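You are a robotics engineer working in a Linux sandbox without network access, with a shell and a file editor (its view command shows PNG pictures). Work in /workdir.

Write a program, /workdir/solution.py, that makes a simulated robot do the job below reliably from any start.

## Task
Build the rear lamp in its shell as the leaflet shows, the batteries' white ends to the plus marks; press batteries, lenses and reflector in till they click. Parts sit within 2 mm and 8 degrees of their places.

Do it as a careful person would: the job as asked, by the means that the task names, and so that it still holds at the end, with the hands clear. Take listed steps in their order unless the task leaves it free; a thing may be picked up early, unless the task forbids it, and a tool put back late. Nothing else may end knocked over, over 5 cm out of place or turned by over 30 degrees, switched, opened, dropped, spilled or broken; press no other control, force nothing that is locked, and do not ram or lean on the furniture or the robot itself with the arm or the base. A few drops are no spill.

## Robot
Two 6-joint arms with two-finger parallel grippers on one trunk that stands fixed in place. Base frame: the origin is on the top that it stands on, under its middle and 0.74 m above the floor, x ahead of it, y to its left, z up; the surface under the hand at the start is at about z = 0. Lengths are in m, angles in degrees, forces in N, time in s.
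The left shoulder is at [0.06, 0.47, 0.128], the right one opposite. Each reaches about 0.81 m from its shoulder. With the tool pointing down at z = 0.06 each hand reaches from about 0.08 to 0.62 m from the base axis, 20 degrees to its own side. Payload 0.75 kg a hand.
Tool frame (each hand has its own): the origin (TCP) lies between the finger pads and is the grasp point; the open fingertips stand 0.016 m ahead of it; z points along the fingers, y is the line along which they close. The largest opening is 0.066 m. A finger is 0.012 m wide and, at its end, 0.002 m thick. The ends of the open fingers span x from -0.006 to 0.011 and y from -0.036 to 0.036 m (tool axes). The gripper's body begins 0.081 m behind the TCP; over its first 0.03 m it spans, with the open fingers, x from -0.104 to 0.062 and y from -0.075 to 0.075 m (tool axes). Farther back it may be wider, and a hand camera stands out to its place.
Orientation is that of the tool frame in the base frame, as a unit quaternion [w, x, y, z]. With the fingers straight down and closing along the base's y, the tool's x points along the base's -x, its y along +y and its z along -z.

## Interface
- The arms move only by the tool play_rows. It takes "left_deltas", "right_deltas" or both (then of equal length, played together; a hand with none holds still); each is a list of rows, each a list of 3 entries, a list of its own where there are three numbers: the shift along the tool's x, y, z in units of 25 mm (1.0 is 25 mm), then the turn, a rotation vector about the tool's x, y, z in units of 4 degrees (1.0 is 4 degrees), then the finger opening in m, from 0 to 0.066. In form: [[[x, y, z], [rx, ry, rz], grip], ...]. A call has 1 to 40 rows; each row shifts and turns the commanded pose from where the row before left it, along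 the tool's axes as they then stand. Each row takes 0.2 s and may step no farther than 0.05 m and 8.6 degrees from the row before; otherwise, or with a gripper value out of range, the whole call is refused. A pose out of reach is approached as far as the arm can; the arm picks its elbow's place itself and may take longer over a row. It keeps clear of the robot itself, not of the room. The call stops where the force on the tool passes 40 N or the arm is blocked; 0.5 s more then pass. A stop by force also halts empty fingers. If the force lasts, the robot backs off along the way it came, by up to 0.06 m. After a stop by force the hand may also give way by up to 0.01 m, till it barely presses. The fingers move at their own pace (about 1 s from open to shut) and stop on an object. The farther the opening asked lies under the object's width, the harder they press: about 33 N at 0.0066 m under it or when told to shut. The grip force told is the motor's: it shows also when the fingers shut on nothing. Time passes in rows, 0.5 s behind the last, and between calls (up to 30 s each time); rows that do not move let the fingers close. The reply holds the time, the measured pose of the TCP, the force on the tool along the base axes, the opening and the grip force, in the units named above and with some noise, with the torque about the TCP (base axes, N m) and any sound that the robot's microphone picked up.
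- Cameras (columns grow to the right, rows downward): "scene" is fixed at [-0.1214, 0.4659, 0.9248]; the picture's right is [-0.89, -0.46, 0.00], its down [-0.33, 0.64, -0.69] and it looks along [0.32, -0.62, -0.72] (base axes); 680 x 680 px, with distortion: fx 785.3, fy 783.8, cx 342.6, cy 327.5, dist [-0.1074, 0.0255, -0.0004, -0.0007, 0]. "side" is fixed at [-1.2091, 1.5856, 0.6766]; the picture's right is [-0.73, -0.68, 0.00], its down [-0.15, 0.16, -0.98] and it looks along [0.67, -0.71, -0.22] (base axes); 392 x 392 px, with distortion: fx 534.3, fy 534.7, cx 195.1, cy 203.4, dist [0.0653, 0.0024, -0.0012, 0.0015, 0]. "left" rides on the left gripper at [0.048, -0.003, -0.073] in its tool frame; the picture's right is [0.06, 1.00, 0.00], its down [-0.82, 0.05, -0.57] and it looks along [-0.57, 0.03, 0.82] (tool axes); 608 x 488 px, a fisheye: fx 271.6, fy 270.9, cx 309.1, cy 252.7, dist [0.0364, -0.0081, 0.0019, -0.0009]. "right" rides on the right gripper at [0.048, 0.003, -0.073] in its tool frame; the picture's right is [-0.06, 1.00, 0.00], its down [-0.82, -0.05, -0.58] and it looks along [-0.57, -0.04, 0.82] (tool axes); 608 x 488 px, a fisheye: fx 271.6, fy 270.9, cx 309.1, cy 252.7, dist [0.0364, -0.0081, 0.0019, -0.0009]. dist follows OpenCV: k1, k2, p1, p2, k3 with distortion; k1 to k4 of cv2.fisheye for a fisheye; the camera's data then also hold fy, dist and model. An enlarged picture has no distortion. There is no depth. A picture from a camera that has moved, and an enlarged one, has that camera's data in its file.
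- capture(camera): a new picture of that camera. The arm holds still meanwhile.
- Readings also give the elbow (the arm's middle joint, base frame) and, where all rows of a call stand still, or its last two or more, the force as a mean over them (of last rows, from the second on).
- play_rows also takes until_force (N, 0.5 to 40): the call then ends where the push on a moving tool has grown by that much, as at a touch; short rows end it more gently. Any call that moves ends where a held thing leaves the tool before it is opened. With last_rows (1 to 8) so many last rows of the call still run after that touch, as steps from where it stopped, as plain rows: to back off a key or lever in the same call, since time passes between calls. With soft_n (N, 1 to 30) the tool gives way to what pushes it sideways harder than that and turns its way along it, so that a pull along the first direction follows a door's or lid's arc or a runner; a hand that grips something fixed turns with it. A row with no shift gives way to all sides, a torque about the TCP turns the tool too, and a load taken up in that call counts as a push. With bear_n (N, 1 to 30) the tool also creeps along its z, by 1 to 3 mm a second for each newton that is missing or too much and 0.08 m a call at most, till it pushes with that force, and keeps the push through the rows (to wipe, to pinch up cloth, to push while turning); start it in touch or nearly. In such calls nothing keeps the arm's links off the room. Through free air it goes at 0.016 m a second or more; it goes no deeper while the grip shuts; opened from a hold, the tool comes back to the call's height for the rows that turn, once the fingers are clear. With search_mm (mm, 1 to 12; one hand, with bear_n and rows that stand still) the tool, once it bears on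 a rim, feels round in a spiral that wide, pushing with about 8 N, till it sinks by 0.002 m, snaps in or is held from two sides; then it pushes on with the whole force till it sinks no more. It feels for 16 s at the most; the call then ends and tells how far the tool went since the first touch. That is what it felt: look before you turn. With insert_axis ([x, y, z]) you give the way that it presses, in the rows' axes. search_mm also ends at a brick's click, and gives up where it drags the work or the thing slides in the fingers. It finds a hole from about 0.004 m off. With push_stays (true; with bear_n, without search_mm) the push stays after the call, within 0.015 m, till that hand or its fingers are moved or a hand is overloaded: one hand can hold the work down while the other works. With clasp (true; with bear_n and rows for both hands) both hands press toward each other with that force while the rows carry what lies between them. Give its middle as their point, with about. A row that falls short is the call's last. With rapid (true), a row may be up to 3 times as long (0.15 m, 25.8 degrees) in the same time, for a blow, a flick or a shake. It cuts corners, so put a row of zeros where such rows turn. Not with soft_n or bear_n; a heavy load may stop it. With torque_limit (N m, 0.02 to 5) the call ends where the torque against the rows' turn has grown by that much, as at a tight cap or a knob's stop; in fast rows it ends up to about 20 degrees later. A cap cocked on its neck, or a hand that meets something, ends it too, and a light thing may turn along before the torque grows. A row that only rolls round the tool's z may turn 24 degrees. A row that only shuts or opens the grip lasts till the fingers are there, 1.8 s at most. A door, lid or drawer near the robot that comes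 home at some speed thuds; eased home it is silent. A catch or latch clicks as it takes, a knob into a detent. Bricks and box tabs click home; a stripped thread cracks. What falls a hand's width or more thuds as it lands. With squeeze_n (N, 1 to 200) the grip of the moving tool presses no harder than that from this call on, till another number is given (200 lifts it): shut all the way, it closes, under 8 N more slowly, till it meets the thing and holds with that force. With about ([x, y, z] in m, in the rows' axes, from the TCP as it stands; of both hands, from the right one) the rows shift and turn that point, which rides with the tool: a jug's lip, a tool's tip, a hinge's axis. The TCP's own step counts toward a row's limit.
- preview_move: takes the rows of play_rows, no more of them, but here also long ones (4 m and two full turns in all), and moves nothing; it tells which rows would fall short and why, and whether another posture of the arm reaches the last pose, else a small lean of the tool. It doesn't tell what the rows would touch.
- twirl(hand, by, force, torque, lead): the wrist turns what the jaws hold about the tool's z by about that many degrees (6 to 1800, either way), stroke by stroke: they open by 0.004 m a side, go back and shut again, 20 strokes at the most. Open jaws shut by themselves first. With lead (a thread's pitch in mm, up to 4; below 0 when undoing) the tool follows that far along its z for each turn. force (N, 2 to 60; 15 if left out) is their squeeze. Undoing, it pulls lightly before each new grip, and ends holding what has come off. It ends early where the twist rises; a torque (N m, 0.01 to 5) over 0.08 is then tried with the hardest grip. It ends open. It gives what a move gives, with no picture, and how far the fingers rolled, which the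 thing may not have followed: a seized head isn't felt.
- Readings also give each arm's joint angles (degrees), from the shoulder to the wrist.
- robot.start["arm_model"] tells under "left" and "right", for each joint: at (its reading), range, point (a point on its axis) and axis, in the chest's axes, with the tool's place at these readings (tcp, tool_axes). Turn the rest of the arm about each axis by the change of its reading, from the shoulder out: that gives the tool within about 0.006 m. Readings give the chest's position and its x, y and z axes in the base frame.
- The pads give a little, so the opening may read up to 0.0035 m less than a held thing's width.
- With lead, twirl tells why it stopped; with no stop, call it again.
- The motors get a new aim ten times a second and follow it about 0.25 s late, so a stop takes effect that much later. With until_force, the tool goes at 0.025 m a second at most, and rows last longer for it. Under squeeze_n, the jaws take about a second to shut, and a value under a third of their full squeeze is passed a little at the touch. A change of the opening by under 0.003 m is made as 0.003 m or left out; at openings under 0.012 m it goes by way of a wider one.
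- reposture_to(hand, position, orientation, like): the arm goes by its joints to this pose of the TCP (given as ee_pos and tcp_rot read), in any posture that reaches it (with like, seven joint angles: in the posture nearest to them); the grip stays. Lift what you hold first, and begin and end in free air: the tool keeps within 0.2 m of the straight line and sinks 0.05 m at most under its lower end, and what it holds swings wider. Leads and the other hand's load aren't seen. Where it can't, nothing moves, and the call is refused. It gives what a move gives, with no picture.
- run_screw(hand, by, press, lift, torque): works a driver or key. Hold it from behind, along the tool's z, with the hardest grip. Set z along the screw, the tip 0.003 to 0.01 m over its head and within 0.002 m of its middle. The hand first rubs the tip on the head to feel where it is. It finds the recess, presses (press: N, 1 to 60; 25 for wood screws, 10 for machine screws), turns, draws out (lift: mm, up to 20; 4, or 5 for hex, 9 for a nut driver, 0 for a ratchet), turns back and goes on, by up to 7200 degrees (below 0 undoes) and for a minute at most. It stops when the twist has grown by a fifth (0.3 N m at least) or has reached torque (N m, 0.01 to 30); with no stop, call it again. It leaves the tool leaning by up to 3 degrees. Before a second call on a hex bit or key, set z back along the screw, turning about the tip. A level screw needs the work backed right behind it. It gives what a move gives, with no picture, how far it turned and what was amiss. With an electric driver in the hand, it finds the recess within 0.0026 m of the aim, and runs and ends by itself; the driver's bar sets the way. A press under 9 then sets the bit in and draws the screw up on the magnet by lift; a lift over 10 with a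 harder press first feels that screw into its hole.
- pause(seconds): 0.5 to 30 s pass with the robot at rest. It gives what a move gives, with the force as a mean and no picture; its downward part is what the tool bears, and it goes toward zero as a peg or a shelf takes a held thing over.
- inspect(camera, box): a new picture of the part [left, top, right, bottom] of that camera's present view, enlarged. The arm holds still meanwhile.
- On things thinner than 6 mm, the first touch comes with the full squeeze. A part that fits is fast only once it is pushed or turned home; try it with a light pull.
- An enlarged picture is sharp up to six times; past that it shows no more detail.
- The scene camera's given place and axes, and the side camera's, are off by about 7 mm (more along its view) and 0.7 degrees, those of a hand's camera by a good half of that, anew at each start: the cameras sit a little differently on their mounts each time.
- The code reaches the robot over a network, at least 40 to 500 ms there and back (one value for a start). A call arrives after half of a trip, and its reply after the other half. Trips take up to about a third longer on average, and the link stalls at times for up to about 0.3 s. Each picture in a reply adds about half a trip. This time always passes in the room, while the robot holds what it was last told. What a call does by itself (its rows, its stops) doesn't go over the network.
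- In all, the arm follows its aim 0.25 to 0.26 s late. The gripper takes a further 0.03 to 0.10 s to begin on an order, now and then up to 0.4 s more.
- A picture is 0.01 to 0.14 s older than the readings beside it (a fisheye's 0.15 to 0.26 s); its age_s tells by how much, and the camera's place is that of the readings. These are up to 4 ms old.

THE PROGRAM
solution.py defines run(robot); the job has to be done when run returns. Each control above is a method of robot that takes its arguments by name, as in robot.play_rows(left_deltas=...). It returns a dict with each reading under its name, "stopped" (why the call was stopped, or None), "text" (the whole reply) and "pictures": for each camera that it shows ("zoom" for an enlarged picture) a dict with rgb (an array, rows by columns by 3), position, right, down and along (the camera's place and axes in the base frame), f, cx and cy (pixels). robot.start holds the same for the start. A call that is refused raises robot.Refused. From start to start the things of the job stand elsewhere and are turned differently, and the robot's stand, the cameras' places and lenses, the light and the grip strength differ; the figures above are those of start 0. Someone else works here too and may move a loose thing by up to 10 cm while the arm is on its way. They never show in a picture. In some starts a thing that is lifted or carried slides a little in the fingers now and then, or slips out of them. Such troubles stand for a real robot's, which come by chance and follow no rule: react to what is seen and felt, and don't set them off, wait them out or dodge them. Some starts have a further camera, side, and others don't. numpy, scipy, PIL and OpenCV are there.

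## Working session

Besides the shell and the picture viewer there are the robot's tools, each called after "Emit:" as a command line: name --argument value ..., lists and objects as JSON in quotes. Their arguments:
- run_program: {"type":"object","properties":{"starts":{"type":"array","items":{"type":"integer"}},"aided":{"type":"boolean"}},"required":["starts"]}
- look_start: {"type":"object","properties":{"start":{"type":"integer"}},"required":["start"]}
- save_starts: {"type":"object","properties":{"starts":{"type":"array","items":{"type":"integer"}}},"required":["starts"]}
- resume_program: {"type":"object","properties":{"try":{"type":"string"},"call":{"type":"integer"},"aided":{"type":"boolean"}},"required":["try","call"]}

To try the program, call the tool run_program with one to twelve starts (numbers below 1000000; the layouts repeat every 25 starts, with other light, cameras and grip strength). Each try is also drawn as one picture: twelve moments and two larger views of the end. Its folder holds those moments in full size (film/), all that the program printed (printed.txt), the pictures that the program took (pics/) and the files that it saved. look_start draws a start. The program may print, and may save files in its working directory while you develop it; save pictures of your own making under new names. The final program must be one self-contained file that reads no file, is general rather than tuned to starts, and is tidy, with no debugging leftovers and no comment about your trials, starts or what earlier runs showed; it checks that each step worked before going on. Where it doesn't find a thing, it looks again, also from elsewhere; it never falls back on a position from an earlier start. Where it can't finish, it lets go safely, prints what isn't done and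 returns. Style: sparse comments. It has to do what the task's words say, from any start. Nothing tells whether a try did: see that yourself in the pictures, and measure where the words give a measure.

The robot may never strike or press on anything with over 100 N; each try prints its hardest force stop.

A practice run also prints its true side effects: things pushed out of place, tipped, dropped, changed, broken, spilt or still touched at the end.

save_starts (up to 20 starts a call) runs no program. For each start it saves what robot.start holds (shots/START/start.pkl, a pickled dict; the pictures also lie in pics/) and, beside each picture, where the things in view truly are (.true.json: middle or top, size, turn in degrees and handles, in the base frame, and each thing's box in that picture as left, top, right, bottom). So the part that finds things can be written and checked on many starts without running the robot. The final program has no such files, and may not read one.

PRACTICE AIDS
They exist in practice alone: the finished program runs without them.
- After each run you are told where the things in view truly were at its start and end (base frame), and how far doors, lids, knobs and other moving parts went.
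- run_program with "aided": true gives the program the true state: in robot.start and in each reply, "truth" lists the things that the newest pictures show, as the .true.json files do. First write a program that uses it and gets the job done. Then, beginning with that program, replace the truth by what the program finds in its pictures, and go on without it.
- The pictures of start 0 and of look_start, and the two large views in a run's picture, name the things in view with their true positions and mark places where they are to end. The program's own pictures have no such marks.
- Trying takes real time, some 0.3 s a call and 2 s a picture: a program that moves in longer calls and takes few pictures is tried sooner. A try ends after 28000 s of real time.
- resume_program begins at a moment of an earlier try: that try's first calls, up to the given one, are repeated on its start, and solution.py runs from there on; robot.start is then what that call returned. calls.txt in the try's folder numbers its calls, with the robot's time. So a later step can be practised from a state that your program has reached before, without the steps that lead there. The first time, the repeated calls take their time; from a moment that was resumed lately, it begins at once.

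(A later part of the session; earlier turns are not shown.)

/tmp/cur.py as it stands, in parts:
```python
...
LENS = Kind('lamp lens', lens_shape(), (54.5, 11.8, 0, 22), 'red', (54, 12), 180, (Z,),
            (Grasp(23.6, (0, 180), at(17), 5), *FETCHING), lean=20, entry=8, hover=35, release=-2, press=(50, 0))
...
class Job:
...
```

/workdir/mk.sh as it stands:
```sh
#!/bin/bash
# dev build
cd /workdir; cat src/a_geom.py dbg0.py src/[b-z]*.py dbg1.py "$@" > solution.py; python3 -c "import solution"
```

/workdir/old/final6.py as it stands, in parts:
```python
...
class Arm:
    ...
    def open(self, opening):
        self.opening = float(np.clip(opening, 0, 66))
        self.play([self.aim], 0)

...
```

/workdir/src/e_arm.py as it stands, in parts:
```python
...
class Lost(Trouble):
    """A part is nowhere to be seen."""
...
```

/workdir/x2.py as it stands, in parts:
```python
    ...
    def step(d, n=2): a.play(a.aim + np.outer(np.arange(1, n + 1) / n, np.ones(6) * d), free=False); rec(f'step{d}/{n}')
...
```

View /workdir/v/a.png

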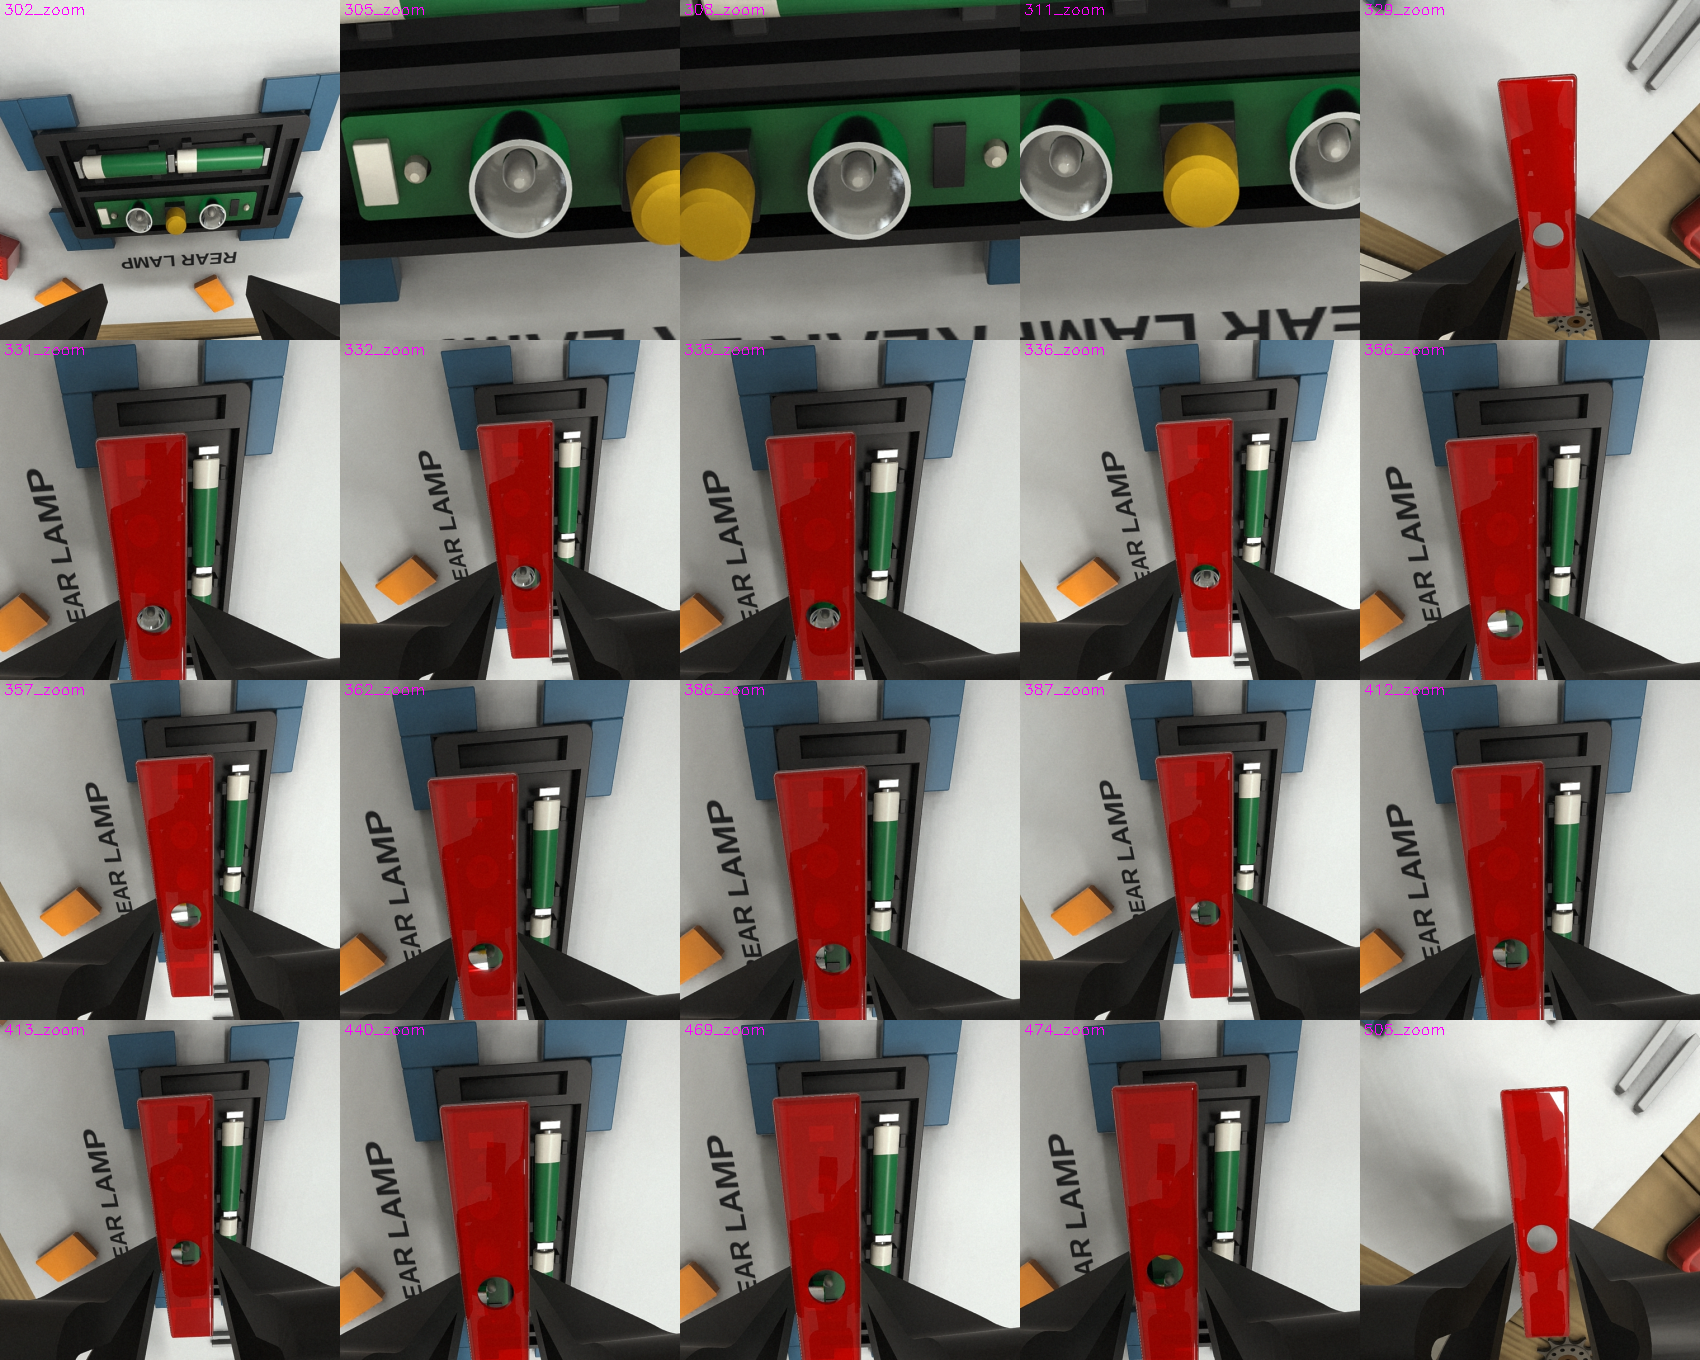

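```bash
cd /workdir && cat > x26.py <<'E'


_insert = Job.insert
def insert(self, seat):
    try:
        _insert(self, seat)
    except Trouble:
        if self.part.kind is LENS: raise Lost('probe')
        raise
    if self.step.kind is LENS: raise Lost('probe ok')
Job.insert = insert
E
./mk.sh x26.py; sed -n 296,322p runs/086_start279/calls.txt | tr '\n' ';'; cat src/e_arm.py
```

```text
296 477.5 s inspect;297 479.6 s play_rows;298 481.4 s play_rows;299 483.4 s play_rows;300 485.2 s play_rows;301 487.0 s play_rows;302 488.8 s play_rows;303 490.6 s play_rows;304 492.6 s play_rows;305 494.4 s play_rows;306 496.2 s play_rows;307 497.6 s play_rows;308 499.4 s play_rows;309 501.0 s play_rows;310 502.8 s play_rows;311 504.4 s play_rows;312 506.1 s play_rows;313 507.7 s play_rows;314 510.6 s play_rows;315 510.6 s inspect;316 510.9 s inspect;317 513.1 s play_rows;318 514.9 s play_rows;319 516.7 s play_rows;320 516.8 s inspect;321 517.0 s inspect;322 519.2 s play_rows;

# ---------------------------------------------------------------- moving

class Trouble(Exception):
    """A step did not work."""


class Unreachable(Trouble):
    """The arm cannot get there."""


class Lost(Trouble):
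    """A part is nowhere to be seen."""


class Astray(Trouble):
    """The shell is not seen to sit in its fixture."""


class Fast(Trouble):
    """A part holds fast in the shell."""


def rows_along(tools, opening):
    steps = [untwist(inv(a) @ b) for a, b in zip(tools, tools[1:])]
    return [[(d[:3] / 25).tolist(), (d[3:] / 4).tolist(), opening / 1000] for d in steps]


class Arm:
    """The right arm. Poses are those of the grip, the point between the fingertips."""

    def __init__(self, robot):
        self.robot, self.chain = robot, Chain(robot.start, 'right')
        self.clicked = False
        self.read(robot.start)
        self.aim, self.opening = self.q - SAG, 66.0
        self.lens = robot.start['pictures']['right']
        self.body = Body(self.chain, inv(self.tool) @ camera_pose(self.lens))

    def read(self, reply):
        w, x, y, z = reply['right_tcp_rot']
        self.tool = pose(1000 * np.array(reply['right_ee_pos']), Rotation.from_quat([x, y, z, w]).as_matrix())
        q = np.array(reply['right_joint angles'])[self.chain.used]
        T = self.chain.forward(q)
        J = self.chain.jacobian(q, T[:3, 3])
        self.q = q + np.linalg.solve(J.T @ J + 2 * np.eye(6), J.T @ apart(self.tool, T))
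        self.width, self.stopped = 1000 * reply['right_width'], reply.get('stopped')
        self.force = np.array(reply['right_wrist_force'])
        if 'out of reach' in reply.get('text', ''):
            self.stopped = self.stopped or 'a row fell short'
        self.reply = reply  #D
        odd = [l for l in reply.get('text', '').split('\n') if not l.startswith(('time_s', 'left_', 'right_', 'right joints', 'chest', 'stops so far'))]  #D
        if any(odd) or self.stopped: note('   REPLY', odd, self.stopped)  #D

    @property
    def grip(self):
        return self.body.grip(self.q)

    def call(self, control, **arguments):
        """Any reply may bring a sound: a snap is a part's click, a pop is a part that comes out again."""
        try:
            reply = control(**arguments)
        except self.robot.Refused as refusal:
            raise Trouble(f'the robot refused: {refusal}') from refusal
        for sound in re.findall(r'\b(?:snap|pop)\b', f"{reply.get('heard')} {reply.get('text')}"):
            self.clicked = sound == 'snap'
        if reply.get('heard') and 'time_s' not in reply: note('   HEARD', reply['heard'], repr(reply['text']))  #D
        return reply

    def play(self, aims, idle=5.0):
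        """Commands these postures, one a row. Up to the idle force, the joints are within their play of the aim."""
        before, aims = self.q, np.r_[[self.aim], aims]
        rows = rows_along(self.chain.forward(np.r_[aims, [aims[-1]] * 2]), self.opening)
        for first in range(0, len(rows), 40):
            self.read(self.call(self.robot.play_rows, right_deltas=rows[first:first + 40]))
            self.aim = self.q - SAG if self.stopped else aims[:first + 41][-1]
            if self.stopped:
                raise Trouble(f'the arm stopped: {self.stopped}')
        KIN.append(np.r_[self.q, self.aim, self.force, self.reply['right_ft_torque'], idle > 5])  #D
        if abs(self.force).max() < idle:
            way, slack = np.sign(aims[-1] - aims[-2]), self.aim + SAG - self.q
            slack += 0.5 * (way * PLAY - slack) * (way * (self.q - before) > 0.1)
            self.aim = self.q - SAG + np.clip(slack, -PLAY - 0.2, PLAY + 0.2)

    def follow(self, postures, stride=25.0):
        """Moves through these postures in rows of at most that stride."""
        path = np.r_[[self.q], postures]
        aims = [self.aim]
        for a, b in zip(path, path[1:]):
            slack = np.clip(aims[-1] + SAG - a + 6 * (b - a), -PLAY, PLAY)
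            aims += [a - SAG + slack, b - SAG + slack]
        aims = np.array(aims)
        tools = self.chain.forward(aims)
        steps = apart(tools[1:], tools[:-1])
        rows = np.maximum(norm(steps[:, :3], axis=1) / stride, norm(steps[:, 3:], axis=1) / min(6.5, stride))
        marks = np.r_[0, np.cumsum(rows + 1e-6)]
        at = np.linspace(0, marks[-1], int(np.ceil(marks[-1])) + 1)[1:]
        self.play(np.array([np.interp(at, marks, joint) for joint in aims.T]).T, 5 + stride)

    def line(self, G, q=None):
        """The postures along the straight way to G."""
        q = self.q if q is None else q
        start = self.body.grip(q)
        d = apart(G, start)
        count = int(max(norm(d[:3]) / 6, norm(d[3:]) / 5)) + 1
        postures = []
        for share in np.arange(1, count + 1) / count:
            q, reached = self.body.solve(pose(start[:3, 3] + share * d[:3], turn(d[3:], share) @ start[:3, :3]), q)
            if not reached:
                raise Unreachable('out of reach')
            postures.append(q)
        return postures

    def nudge(self, G, stride=2.0):
        """One short move toward G, which first takes up the joints' play."""
        step, slack = self.line(G)[-1] - self.q, self.aim + SAG - self.q
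        way = np.sign(step) * (abs(step) > FINE)
        taut = self.aim + way * np.maximum(0.9 * PLAY - way * slack, 0)
        count = int(np.clip(norm(apart(G, self.grip)[:3]) / stride + 1, 1, 38))
        self.play(taut + np.outer(np.arange(count + 1) / count, 0.85 * abs(way) * step))

    def settle(self, G, within=0.6, rounds=6):
        """Brings the grip to G; height counts for less than the other directions."""
        for _ in range(rounds):
            miss = apart(G, self.grip)
            if norm(miss * (1, 1, 0.5, 0.6, 0.6, 0.8)) < within:
                return
            self.nudge(G)

    def bear(self, force):
        """Pushes straight down with about that force: each joint is aimed past where it stands by its share of the load."""
        load = -force * np.degrees(self.chain.jacobian(self.q, self.tool[:3, 3])[2]) / 1000
        lead = load / STIFFNESS + PLAY * np.clip(load, -1, 1)
        self.play(np.linspace(self.aim, self.q - SAG + lead, 4)[1:], 0)

    def relax(self):
        """Takes the load off the joints."""
        self.play(np.linspace(self.aim, self.q - SAG, 4)[1:], 0)

    def open(self, opening):
        self.opening = float(np.clip(opening, 0, 66))
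        self.play([self.aim], 0)

    def look(self, points):
        """An enlarged picture of the hand camera that holds these points."""
        camera = self.body.camera(self.q)
        seen = carry(inv(camera), points)
        seen = np.clip(seen[:, :2] / np.maximum(seen[:, 2:], 1), -1.3, 1.3)
        want = (seen.min(0) + seen.max(0)) / 2 + np.array([[-0.5], [0.5]]) * max(np.ptp(seen, axis=0).max(), 0.38)
        box = np.arctan(want)
        for _ in range(30):
            corners = np.array([(x, y) for x in box[:, 0] for y in box[:, 1]])
            r = norm(corners, axis=1, keepdims=True) + 1e-9
            corners *= np.tan(np.minimum(r, 1.3)) / r
            box += 0.4 * (np.arctan(want) - np.arctan([corners.min(0), corners.max(0)]))
        box = np.clip(box * self.lens['f'] + (self.lens['cx'], self.lens['cy']), 0, self.lens['rgb'].shape[1::-1])
        reply = self.call(self.robot.inspect, camera='right', box=np.rint(box).astype(int).ravel().tolist())
        TRUTH.update(now=reply.get('truth'), keys=list(reply))  #D
        return View(reply['pictures']['zoom'], camera)

    def preview(self, postures):
        """The numbers of those postures, from 1, that the robot would fall short of."""
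        rows = rows_along(self.chain.forward(np.r_[[self.aim], postures - SAG]), self.opening)
        text = self.call(self.robot.preview_move, right_deltas=rows)['text']
        note('  preview', postures[-1], text[:100])  #D
        return {int(row) for listed in re.findall(r'fall short: row ([\d, ]+)', text) for row in re.findall(r'\d+', listed)}

    def fingers(self):
        """The fingers, as something that hides edges."""
        return finger_solids(self.width), self.grip, 1.0


def park_left(robot):
    """Takes the left hand out of the work space."""
    w, x, y, z = robot.start['left_tcp_rot']
    R, here = Rotation.from_quat([x, y, z, w]).as_matrix(), 1000 * np.array(robot.start['left_ee_pos'])
    if here[1] < 350:
        there = np.array([min(here[0], 320), 420, max(here[2], 230)])
        tools = [pose(p, R) for p in np.linspace(here, there, int(norm(there - here) / 25) + 2)]
        robot.play_rows(left_deltas=rows_along(tools, 66))
```

Emit:
run_program --starts '[279]'

```text
start 279: the program ran to its end; ended at 524 s after 321 calls; force stops 0; side effects: none; picture: runs/087_start279/film.png
truly, at the start (base frame, m): circuit board middle [0.232, -0.092, 0.018], turned 78.0 degrees; mirror cup middle [0.128, -0.049, 0.005], turned -144.0 degrees; mirror cup middle [0.136, -0.097, 0.005], turned 41.0 degrees; lamp button middle [0.414, -0.373, 0.01], turned -170.0 degrees; battery middle [0.22, -0.287, 0.009], turned -99.0 degrees; side lens middle [0.428, -0.178, 0.007], turned -60.0 degrees; battery middle [0.262, -0.355, 0.014], turned -90.0 degrees; side lens middle [0.419, -0.319, 0.007], turned 28.0 degrees; lamp lens middle [0.393, -0.033, 0.015], turned 40.0 degrees; reflector middle [0.345, -0.376, 0.015],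 turned 58.0 degrees; lamp shell middle [0.33, -0.21, 0.012], turned -90.0 degrees; new jockey wheel middle [0.238, 0.355, 0.015], turned -90.0 degrees; cage plate middle [0.44, 0.222, 0.014], turned -90.0 degrees; new jockey wheel middle [0.238, 0.27, 0.015], turned -90.0 degrees; leaflet middle [0.629, 0.25, 0.133], turned -90.0 degrees; leaflet middle [0.607, -0.235, 0.133], turned -86.0 degrees
truly, at the end (base frame, m): circuit board middle [0.345, -0.209, 0.018], turned -90.0 degrees; mirror cup middle [0.345, -0.231, 0.019], turned 53.0 degrees; mirror cup middle [0.344, -0.187, 0.019], turned -94.0 degrees; lamp button middle [0.345, -0.209, 0.027], turned 99.0 degrees; battery middle [0.317, -0.234, 0.017], turned -90.0 degrees; side lens middle [0.428, -0.178, 0.007], turned -60.0 degrees; battery middle [0.317, -0.185, 0.016], turned -90.0 degrees; side lens middle [0.419, -0.319, 0.007], turned 28.0 degrees; lamp lens middle [0.344, -0.209, 0.018], turned 90.0 degrees; reflector middle [0.345, -0.376, 0.015], turned 58.0 degrees; lamp shell middle [0.331, -0.209, 0.012], turned -90.0 degrees; leaflet middle [0.607, -0.235, 0.133], turned -86.0 degrees; scrap tray middle [0.295, 0.082, 0.011], turned -90.0 degrees; worn jockey wheel middle [0.47, 0.053, 0.003], turned -90.0 degrees; new jockey wheel middle [0.238, 0.355, 0.015], turned -90.0 degrees; cage plate middle [0.44, 0.222, 0.014], turned -90.0 degrees
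Stopped: probe ok. Not fitted: reflector, side lens, side lens.
```

```bash
cd /workdir && cat > solution.py <<'E'
import numpy as np
def run(robot):
    s = robot.start
    print({k: s[k] for k in s if k.startswith('right_') and 'elbow' not in k and 'joint' not in k}, s.get('text', '')[:0])
    r = robot.inspect(camera='right', box=[190, 120, 430, 360])
    for cam, box in ('scene', None), ('side', None):
        r = robot.capture(camera=cam)
        p = r['pictures'][cam]
        d = np.array([0.344, -0.2, 0.025]) - p['position']
        u, v = p['cx'] + p['f'] * (d @ p['right']) / (d @ p['along']), p['cy'] + p['f'] * (d @ p['down']) / (d @ p['along'])
        h = 56 if cam == 'scene' else 30
        r = robot.inspect(camera=cam, box=[int(u - h), int(v - h), int(u + h), int(v + h)])
        for t in r.get('truth', []) if cam == 'scene' else []:
            if any(w in str(t.get('name')) for w in ('cup', 'lamp lens', 'shell')): print({k: t[k] for k in t if k != 'box'})
E
grep -n "low\|line\|held\|shell" runs/087_start279/log.txt | tail -32 | cut -c1-120
```

```text
341: 87   held 0.59 [-0.79  0.01  0.93  0.05 -0.6   0.03]
342: 87   held 0.59 [-0.78  0.01  0.92  0.05 -0.57  0.04]
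343: 87     low 32.28 [-0.94 -0.02  0.77  0.66  0.3 ] [4.4 4.6 0.3]
344: 87     low 31.16 [-0.76 -0.93  0.16  0.05  0.2 ] [-0.2 -0.5  1. ]
345: 87     low 30.82 [ 0.95  0.1   0.44 -0.42  0.15] [-2.6 -1.6  2.1]
346: 87     low 29.00 [ 0.23  0.61  0.17 -0.13 -0.39] [-2.7 -3.   0.3]
347: 88   shell 0.71 [ 0.39  0.49 -0.32 -0.01  0.03 -0.16]
348: 89   held 0.57 [-0.02 -0.04 -0.04  0.09 -0.   -0.03]
349: 89   held 0.58 [-0.67 -0.05  1.85  0.09 -2.19  0.16]
350: 89   held 0.58 [ 0.02 -0.07 -0.1   0.12  0.12 -0.09]
351: 89     low 29.03 [ 0.22  0.66  0.18 -0.23 -0.32] [-2.7 -3.   0.3]
352: 89     low 27.32 [ 0.52  0.62  0.01 -0.13 -0.07] [-3.9 -2.8  0.7]
353: 89     low 24.94 [-0.21  0.24 -0.02 -0.09 -0.05] [0.6 0.8 3.4]
354: 89     low 22.34 [-0.26  0.11  0.07  0.27 -0.01] [-1.7 -1.1  2. ]
355: 89     low 19.98 [-0.5   0.03  0.07  0.28 -0.  ] [0.6 0.7 2.8]
356: 89     low 17.25 [ 0.09 -0.54 -0.19 -0.08 -0.14] [0.9 0.5 1.6]
357: 89     low 15.82 [-0.05 -0.37  0.13 -0.07  0.02] [-0.6  0.6  2.6]
358: 89     low 13.28 [-0.12 -0.51 -0.03  0.11  0.02] [-0.8 -1.6  2.8]
359: 89     low 11.50 [-0.21  0.85  0.09  0.    0.05] [0.6 0.2 2.1]
360: 89     low 9.23 [-0.56  0.56  0.09 -0.    0.06] [ 0.7 -0.7  2.6]
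361: 89     low 9.23 [-0.56  0.56  0.09 -0.    0.06] [ 0.7 -0.7  2.6]
362: 89     low 6.24 [-0.22  0.65 -0.01  0.09  0.06] [0.  1.6 1.5]
363: 89     low 5.32 [ 0.1   0.82  0.1  -0.03  0.05] [0.3 0.6 4. ]
364: 89     low 2.96 [-0.16  0.4   0.07 -0.01 -0.01] [-0.1  0.1  3.1]
365: 89     low 1.42 [-0.36  0.24  0.1  -0.03  0.11] [0.7 0.1 3.3]
366: 89     low 0.85 [-0.01  0.7   0.22 -0.17  0.23] [-0.7 -0.5  6.7]
367: 90   held 0.71 [ 0.83 -0.04 -0.79  0.15  0.67  0.02]
368: 90   held 0.71 [ 0.85 -0.03 -0.81  0.14  0.7   0.02]
369: 90   held 0.71 [ 0.85 -0.03 -0.82  0.14  0.7   0.02]
371: 90     low 0.85 [0. 0. 0. 0. 0.] [-0.7 -0.5  6.7]
372: 90     low 0.65 [ 0.2   0.13  0.07 -0.03  0.04] [-3.5 -2.  13.1]
378: 91   shell 0.84 [ 0.75  0.44  0.   -0.08  0.14  0.05]
```

Emit:
resume_program --try "086_start279" --call 303 --aided true

```text
start 279: the program ran to its end; ended at 491 s after 5 calls; force stops 0; side effects: lamp lens is still touched; picture: runs/088_start279/film.png
truly, at the start (base frame, m): circuit board middle [0.232, -0.092, 0.018], turned 78.0 degrees; mirror cup middle [0.128, -0.049, 0.005], turned -144.0 degrees; mirror cup middle [0.136, -0.097, 0.005], turned 41.0 degrees; lamp button middle [0.414, -0.373, 0.01], turned -170.0 degrees; battery middle [0.22, -0.287, 0.009], turned -99.0 degrees; side lens middle [0.428, -0.178, 0.007], turned -60.0 degrees; battery middle [0.262, -0.355, 0.014], turned -90.0 degrees; side lens middle [0.419, -0.319, 0.007], turned 28.0 degrees; lamp lens middle [0.393, -0.033, 0.015], turned 40.0 degrees; reflector middle [0.345, -0.376, 0.015], turned 58.0 degrees; lamp shell middle [0.33, -0.21, 0.012], turned -90.0 degrees; new jockey wheel middle [0.238, 0.355, 0.015], turned -90.0 degrees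; cage plate middle [0.44, 0.222, 0.014], turned -90.0 degrees; new jockey wheel middle [0.238, 0.27, 0.015], turned -90.0 degrees; leaflet middle [0.629, 0.25, 0.133], turned -90.0 degrees; leaflet middle [0.607, -0.235, 0.133], turned -86.0 degrees
truly, at the end (base frame, m): circuit board middle [0.345, -0.209, 0.019], turned -90.0 degrees; mirror cup middle [0.348, -0.187, 0.022], turned 102.0 degrees; lamp button middle [0.348, -0.209, 0.027], turned 25.0 degrees; battery middle [0.316, -0.234, 0.016], turned -90.0 degrees; side lens middle [0.428, -0.178, 0.007], turned -60.0 degrees; battery middle [0.316, -0.185, 0.016], turned -90.0 degrees; side lens middle [0.419, -0.319, 0.007], turned 28.0 degrees; lamp lens middle [0.346, -0.209, 0.03], turned 90.0 degrees; reflector middle [0.345, -0.376, 0.015], turned 58.0 degrees; lamp shell middle [0.33, -0.209, 0.012], turned -90.0 degrees; leaflet middle [0.607, -0.235, 0.133], turned -86.0 degrees; worn jockey wheel middle [0.47, 0.053, 0.003], turned -90.0 degrees; scrap tray middle [0.295, 0.082, 0.011], turned -90.0 degrees; new jockey wheel middle [0.238, 0.355, 0.015], turned -90.0 degrees; worn jockey wheel middle [0.47, 0.115, 0.003], turned -90.0 degrees; cage plate middle [0.44, 0.222, 0.014], turned -90.0 degrees
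{'right_ee_pos': [0.3459, -0.2086, 0.0475], 'right_tcp_rot': [-0.002, -0.689, 0.724, 0.028], 'right_wrist_force': [1.2, 0.7, 3.6], 'right_mean force': [1.05, 0.29, 3.65], 'right_ft_torque': [-0.1, 0.2, -0.04], 'right_width': 0.0231, 'right_finger_force': 32.6} 
{'name': 'mirror cup', 'centre': [0.346, -0.231, 0.02], 'size': [0.014, 0.014, 0.01], 'yaw': 66.0, 'tilt': 19, 'foot_top_z': [0.012, 0.027]}
{'name': 'mirror cup', 'centre': [0.348, -0.187, 0.022], 'size': [0.014, 0.014, 0.01], 'yaw': 102.0, 'tilt': 48, 'foot_top_z': [0.012, 0.031]}
{'name': 'lamp lens', 'centre': [0.346, -0.209, 0.03], 'size': [0.109, 0.024, 0.022], 'yaw': 90.0, 'tilt': 0, 'foot_top_z': [0.019, 0.042]}
{'name': 'lamp shell', 'centre': [0.33, -0.209, 0.012], 'size': [0.136, 0.058, 0.015], 'yaw': -90.0, 'tilt': 0, 'foot_top_z': [0.004, 0.019]}
```

Emit:
resume_program --try "086_start279" --call 299 --aided true

```text
start 279: the program ran to its end; ended at 484 s after 5 calls; force stops 0; side effects: lamp lens is still touched; picture: runs/089_start279/film.png
truly, at the start (base frame, m): circuit board middle [0.232, -0.092, 0.018], turned 78.0 degrees; mirror cup middle [0.128, -0.049, 0.005], turned -144.0 degrees; mirror cup middle [0.136, -0.097, 0.005], turned 41.0 degrees; lamp button middle [0.414, -0.373, 0.01], turned -170.0 degrees; battery middle [0.22, -0.287, 0.009], turned -99.0 degrees; side lens middle [0.428, -0.178, 0.007], turned -60.0 degrees; battery middle [0.262, -0.355, 0.014], turned -90.0 degrees; side lens middle [0.419, -0.319, 0.007], turned 28.0 degrees; lamp lens middle [0.393, -0.033, 0.015], turned 40.0 degrees; reflector middle [0.345, -0.376, 0.015], turned 58.0 degrees; lamp shell middle [0.33, -0.21, 0.012], turned -90.0 degrees; new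 jockey wheel middle [0.238, 0.355, 0.015], turned -90.0 degrees; cage plate middle [0.44, 0.222, 0.014], turned -90.0 degrees; new jockey wheel middle [0.238, 0.27, 0.015], turned -90.0 degrees; leaflet middle [0.629, 0.25, 0.133], turned -90.0 degrees; leaflet middle [0.607, -0.235, 0.133], turned -86.0 degrees
truly, at the end (base frame, m): circuit board middle [0.345, -0.209, 0.018], turned -90.0 degrees; mirror cup middle [0.344, -0.231, 0.019], turned 65.0 degrees; mirror cup middle [0.345, -0.187, 0.019], turned 102.0 degrees; lamp button middle [0.345, -0.209, 0.027], turned 24.0 degrees; battery middle [0.317, -0.234, 0.016], turned -90.0 degrees; side lens middle [0.428, -0.178, 0.007], turned -60.0 degrees; battery middle [0.317, -0.185, 0.016], turned -90.0 degrees; side lens middle [0.419, -0.319, 0.007], turned 28.0 degrees; lamp lens middle [0.344, -0.211, 0.04], turned 90.0 degrees; reflector middle [0.345, -0.376, 0.015], turned 58.0 degrees; lamp shell middle [0.331, -0.209, 0.012], turned -90.0 degrees; leaflet middle [0.607, -0.235, 0.133], turned -86.0 degrees; worn jockey wheel middle [0.47, 0.053, 0.003], turned -90.0 degrees; scrap tray middle [0.295, 0.082, 0.011], turned -90.0 degrees; new jockey wheel middle [0.238, 0.355, 0.015], turned -90.0 degrees; worn jockey wheel middle [0.47, 0.115, 0.003], turned -90.0 degrees
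{'right_ee_pos': [0.343, -0.2096, 0.0571], 'right_tcp_rot': [-0.006, -0.69, 0.723, 0.029], 'right_wrist_force': [-3.7, -2.9, 1.2], 'right_mean force': [-3.47, -3.23, 0.96], 'right_ft_torque': [-0.1, 0.22, -0.01], 'right_width': 0.0231, 'right_finger_force': 32.6} 
{'name': 'mirror cup', 'centre': [0.344, -0.231, 0.019], 'size': [0.014, 0.014, 0.01], 'yaw': 65.0, 'tilt': 0, 'foot_top_z': [0.014, 0.024]}
{'name': 'mirror cup', 'centre': [0.345, -0.187, 0.019], 'size': [0.014, 0.014, 0.01], 'yaw': 102.0, 'tilt': 0, 'foot_top_z': [0.014, 0.024]}
{'name': 'lamp lens', 'centre': [0.344, -0.211, 0.04], 'size': [0.109, 0.024, 0.022], 'yaw': 90.0, 'tilt': 0, 'foot_top_z': [0.029, 0.051]}
{'name': 'lamp shell', 'centre': [0.331, -0.209, 0.012], 'size': [0.136, 0.058, 0.015], 'yaw': -90.0, 'tilt': 0, 'foot_top_z': [0.004, 0.019]}
```

Emit:
resume_program --try "086_start279" --call 301 --aided true

```text
start 279: the program ran to its end; ended at 488 s after 5 calls; force stops 0; side effects: lamp lens is still touched; picture: runs/090_start279/film.png
truly, at the start (base frame, m): circuit board middle [0.232, -0.092, 0.018], turned 78.0 degrees; mirror cup middle [0.128, -0.049, 0.005], turned -144.0 degrees; mirror cup middle [0.136, -0.097, 0.005], turned 41.0 degrees; lamp button middle [0.414, -0.373, 0.01], turned -170.0 degrees; battery middle [0.22, -0.287, 0.009], turned -99.0 degrees; side lens middle [0.428, -0.178, 0.007], turned -60.0 degrees; battery middle [0.262, -0.355, 0.014], turned -90.0 degrees; side lens middle [0.419, -0.319, 0.007], turned 28.0 degrees; lamp lens middle [0.393, -0.033, 0.015], turned 40.0 degrees; reflector middle [0.345, -0.376, 0.015], turned 58.0 degrees; lamp shell middle [0.33, -0.21, 0.012], turned -90.0 degrees;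 new jockey wheel middle [0.238, 0.355, 0.015], turned -90.0 degrees; cage plate middle [0.44, 0.222, 0.014], turned -90.0 degrees; new jockey wheel middle [0.238, 0.27, 0.015], turned -90.0 degrees; leaflet middle [0.629, 0.25, 0.133], turned -90.0 degrees; leaflet middle [0.607, -0.235, 0.133], turned -86.0 degrees
truly, at the end (base frame, m): circuit board middle [0.345, -0.209, 0.019], turned -90.0 degrees; mirror cup middle [0.345, -0.187, 0.019], turned 102.0 degrees; lamp button middle [0.346, -0.209, 0.027], turned 24.0 degrees; battery middle [0.317, -0.234, 0.016], turned -90.0 degrees; side lens middle [0.428, -0.178, 0.007], turned -60.0 degrees; battery middle [0.317, -0.185, 0.016], turned -90.0 degrees; side lens middle [0.419, -0.319, 0.007], turned 28.0 degrees; lamp lens middle [0.343, -0.21, 0.034], turned 90.0 degrees; reflector middle [0.345, -0.376, 0.015], turned 58.0 degrees; lamp shell middle [0.331, -0.209, 0.012], turned -90.0 degrees; leaflet middle [0.607, -0.235, 0.133], turned -86.0 degrees; worn jockey wheel middle [0.47, 0.053, 0.003], turned -90.0 degrees; scrap tray middle [0.295, 0.082, 0.011], turned -90.0 degrees; new jockey wheel middle [0.238, 0.355, 0.015], turned -90.0 degrees; worn jockey wheel middle [0.47, 0.115, 0.003], turned -90.0 degrees; cage plate middle [0.44, 0.222, 0.014], turned -90.0 degrees
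{'right_ee_pos': [0.3421, -0.209, 0.0512], 'right_tcp_rot': [-0.009, -0.692, 0.722, 0.027], 'right_wrist_force': [-2.7, -2.5, 3.2], 'right_mean force': [-2.22, -2.54, 2.93], 'right_ft_torque': [-0.16, 0.11, 0.03], 'right_width': 0.0231, 'right_finger_force': 32.6} 
{'name': 'mirror cup', 'centre': [0.345, -0.187, 0.019], 'size': [0.014, 0.014, 0.01], 'yaw': 102.0, 'tilt': 8, 'foot_top_z': [0.013, 0.025]}
{'name': 'lamp lens', 'centre': [0.343, -0.21, 0.034], 'size': [0.109, 0.024, 0.022], 'yaw': 90.0, 'tilt': 0, 'foot_top_z': [0.023, 0.045]}
{'name': 'lamp shell', 'centre': [0.331, -0.209, 0.012], 'size': [0.136, 0.058, 0.015], 'yaw': -90.0, 'tilt': 0, 'foot_top_z': [0.004, 0.019]}
```

```bash
cd /workdir && cp old/final6.py solution.py && cat > st1.py <<'E'
import glob,re,numpy as np
seqs=[]
for f in sorted(glob.glob('runs/0[4-9]*/log.txt')):
    cur=None;on=False
    for l in open(f):
        if re.search(r'^\s*\d+ (lamp lens) \[',l): on=True;cur=[];seqs.append((f,cur))
        elif re.search(r'^\s*\d+ (reflector|side lens|battery|mirror cup|button|circuit board) \[|restage|TROUBLE',l): on=False
        m=re.search(r'low (\S+) \[(.*?)\] \[(.*?)\]',l)
        if on and m: cur.append([float(m[1])]+[float(x) for x in m[2].split()]+[float(x) for x in m[3].split()])
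seqs=[(f,np.array(s)) for f,s in seqs if len(s)>8 and max(x[0] for x in s)>25]
print(len(seqs))
w=[]
for f,s in seqs:
    k=(s[:,0]>12)&(s[:,0]<19.5)
    if k.any(): w.append((abs(s[k,1]).max(),f))
v=np.array([a for a,_ in w]); print(np.percentile(v,[50,75,90,95,99]),sorted(w)[-8:])
A=np.concatenate([np.c_[s[:-1,0],s[:-1,1],s[1:,1],s[:-1,0]-s[1:,0]] for f,s in seqs])
A=A[(A[:,0]>11)&(A[:,0]<28)&(A[:,3]>0.05)]
print(len(A),'rms',A[:,2].std(),'mean',A[:,2].mean(),'corr',np.corrcoef(A[:,1],A[:,2])[0,1])
for lo,hi in (-3,-1),(-1,-.6),(-.6,-.3),(-.3,.3),(.3,.6),(.6,1),(1,3):
    k=(A[:,1]>lo)&(A[:,1]<=hi); print(lo,hi,k.sum(),A[k,2].mean().round(2),A[k,2].std().round(2),A[k,2].min(),A[k,2].max())
for a,f in sorted(w)[-4:]:
    for g,s in seqs:
        if g==f: print(f); print(' '.join(f'{h:.1f}:{x:+.1f}' for h,x in s[:,:2]))
E
python3 st1.py; grep -n "PLAY =\|FINE =\|SAG =\|PLAY,\|STIFFNESS =" src/*.py | head
```

```text
103
[0.73   1.06   1.428  1.844  2.2988] [(np.float64(1.59), 'runs/042_start61/log.txt'), (np.float64(1.79), 'runs/067_start198/log.txt'), (np.float64(1.85), 'runs/059_start144/log.txt'), (np.float64(1.91), 'runs/044_start76/log.txt'), (np.float64(2.15), 'runs/056_start125/log.txt'), (np.float64(2.24), 'runs/060_start149/log.txt'), (np.float64(2.3), 'runs/056_start126/log.txt'), (np.float64(2.78), 'runs/053_start1/log.txt')]
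926 rms 0.6720612498913761 mean 0.008174946004319658 corr 0.3759933761251786
-3 -1 63 -0.38 0.77 -2.71 1.84
-1 -0.6 97 -0.16 0.72 -2.15 1.71
-0.6 -0.3 118 -0.2 0.52 -1.55 1.32
-0.3 0.3 358 -0.01 0.55 -1.83 2.24
0.3 0.6 127 0.1 0.57 -1.27 2.3
0.6 1 95 0.38 0.59 -1.27 1.75
1 3 64 0.33 0.91 -1.79 2.96
runs/056_start125/log.txt
35.9:-0.7 35.2:-0.4 32.9:+0.0 30.7:-0.7 27.2:-0.7 23.6:-0.8 23.6:-0.9 22.1:-0.4 21.5:+0.1 17.6:-1.0 14.0:-2.1 11.3:-0.4 8.7:-0.1 8.7:-0.1 7.9:+0.0 6.7:-0.1 3.4:+0.0 1.1:-0.2 1.1:+0.0 1.0:-0.0 0.8:+0.2
runs/060_start149/log.txt
34.4:-0.8 31.6:-0.6 29.8:-0.4 28.6:+0.3 28.6:+0.1 26.3:-0.6 23.7:-0.0 22.7:-0.2 20.2:-0.1 17.2:-0.2 14.9:-0.6 13.2:+0.3 11.1:+0.7 8.3:-0.3 8.3:-0.3 7.2:-0.3 7.0:-0.3 5.3:-0.0 5.2:-0.0 3.8:+0.1 3.4:+0.0 3.4:+0.0 34.0:+1.8 32.6:+0.7 30.7:+0.1 28.8:+0.2 28.4:-0.2 24.9:-0.1 23.1:+1.4 20.0:-1.1 18.9:+0.2 17.7:+2.2 14.6:-1.3 13.3:+0.4 11.4:+0.6 9.3:+0.5 9.3:+0.5 6.8:-0.1 4.8:-0.4 1.4:+0.1 1.4:+0.0 1.1:+0.2 0.6:+0.3
runs/056_start126/log.txt
32.8:-1.5 30.2:-0.2 27.2:-0.2 23.9:-0.4 24.0:-0.5 20.9:+0.4 19.3:+2.3 17.9:+1.6 12.9:-1.3 11.6:-0.8 9.3:+0.4 9.3:+0.4 7.8:+0.6 6.8:+0.4 3.9:+0.1 2.3:+0.4 1.3:+0.1 1.3:+0.0 1.0:-0.0
runs/053_start1/log.txt
31.3:+0.6 29.5:+0.0 26.8:+0.2 26.8:+0.1 24.8:-0.4 25.1:-0.1 23.7:+0.2 21.4:-0.7 19.1:-0.1 16.2:+0.1 14.1:+0.0 12.3:+0.3 8.9:-1.2 8.9:-1.2 7.1:-0.5 4.1:+0.8 2.4:+0.6 1.3:-0.1 1.3:+0.0 0.5:+0.7 0.2:+0.9 9.8:+0.6 4.6:-0.2 2.3:-0.4 -0.8:-0.8 13.3:+2.1 13.6:+2.0 10.8:+0.6 9.7:+0.2 8.1:+0.1 5.7:-0.5 3.2:-0.3 1.9:+0.3 -0.6:+0.4 -1.8:+0.2 9.5:-1.6 5.8:+0.4 3.8:-0.0 1.4:-0.1 -1.4:+2.4 11.8:+3.9 9.4:+1.9 7.8:+0.2 5.7:+0.8 2.6:+0.4 1.4:+1.1 -1.2:+1.1 13.9:+0.5 11.2:+0.7 9.7:+0.5 5.2:+0.1 2.1:-1.6 0.6:-0.3 1.4:+0.6 -1.9:+0.5 15.5:+1.1 12.9:+2.8 10.8:+1.1 9.5:+1.4 7.7:+0.7 5.3:-0.2 2.2:-0.1 1.8:+0.2 1.3:+0.7 1.7:+1.0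 1.7:+1.3 1.7:+1.3 1.6:+0.9 1.8:-0.4 1.4:+0.2
src/a_geom.py:23:PLAY = np.array([0.12, 0.72, 0.32, 0.14, 0.12, 0.15])
src/a_geom.py:24:SAG = np.array([0, 0.8, -0.2, -0.4, 0.1, 0])
src/a_geom.py:25:FINE = np.array([0.04, 0.05, 0.05, 0.08, 0.08, 0.15])
src/a_geom.py:26:STIFFNESS = np.array([3, 4, 4, 2, 2.6, 1])
src/e_arm.py:91:            slack = np.clip(aims[-1] + SAG - a + 6 * (b - a), -PLAY, PLAY)
```

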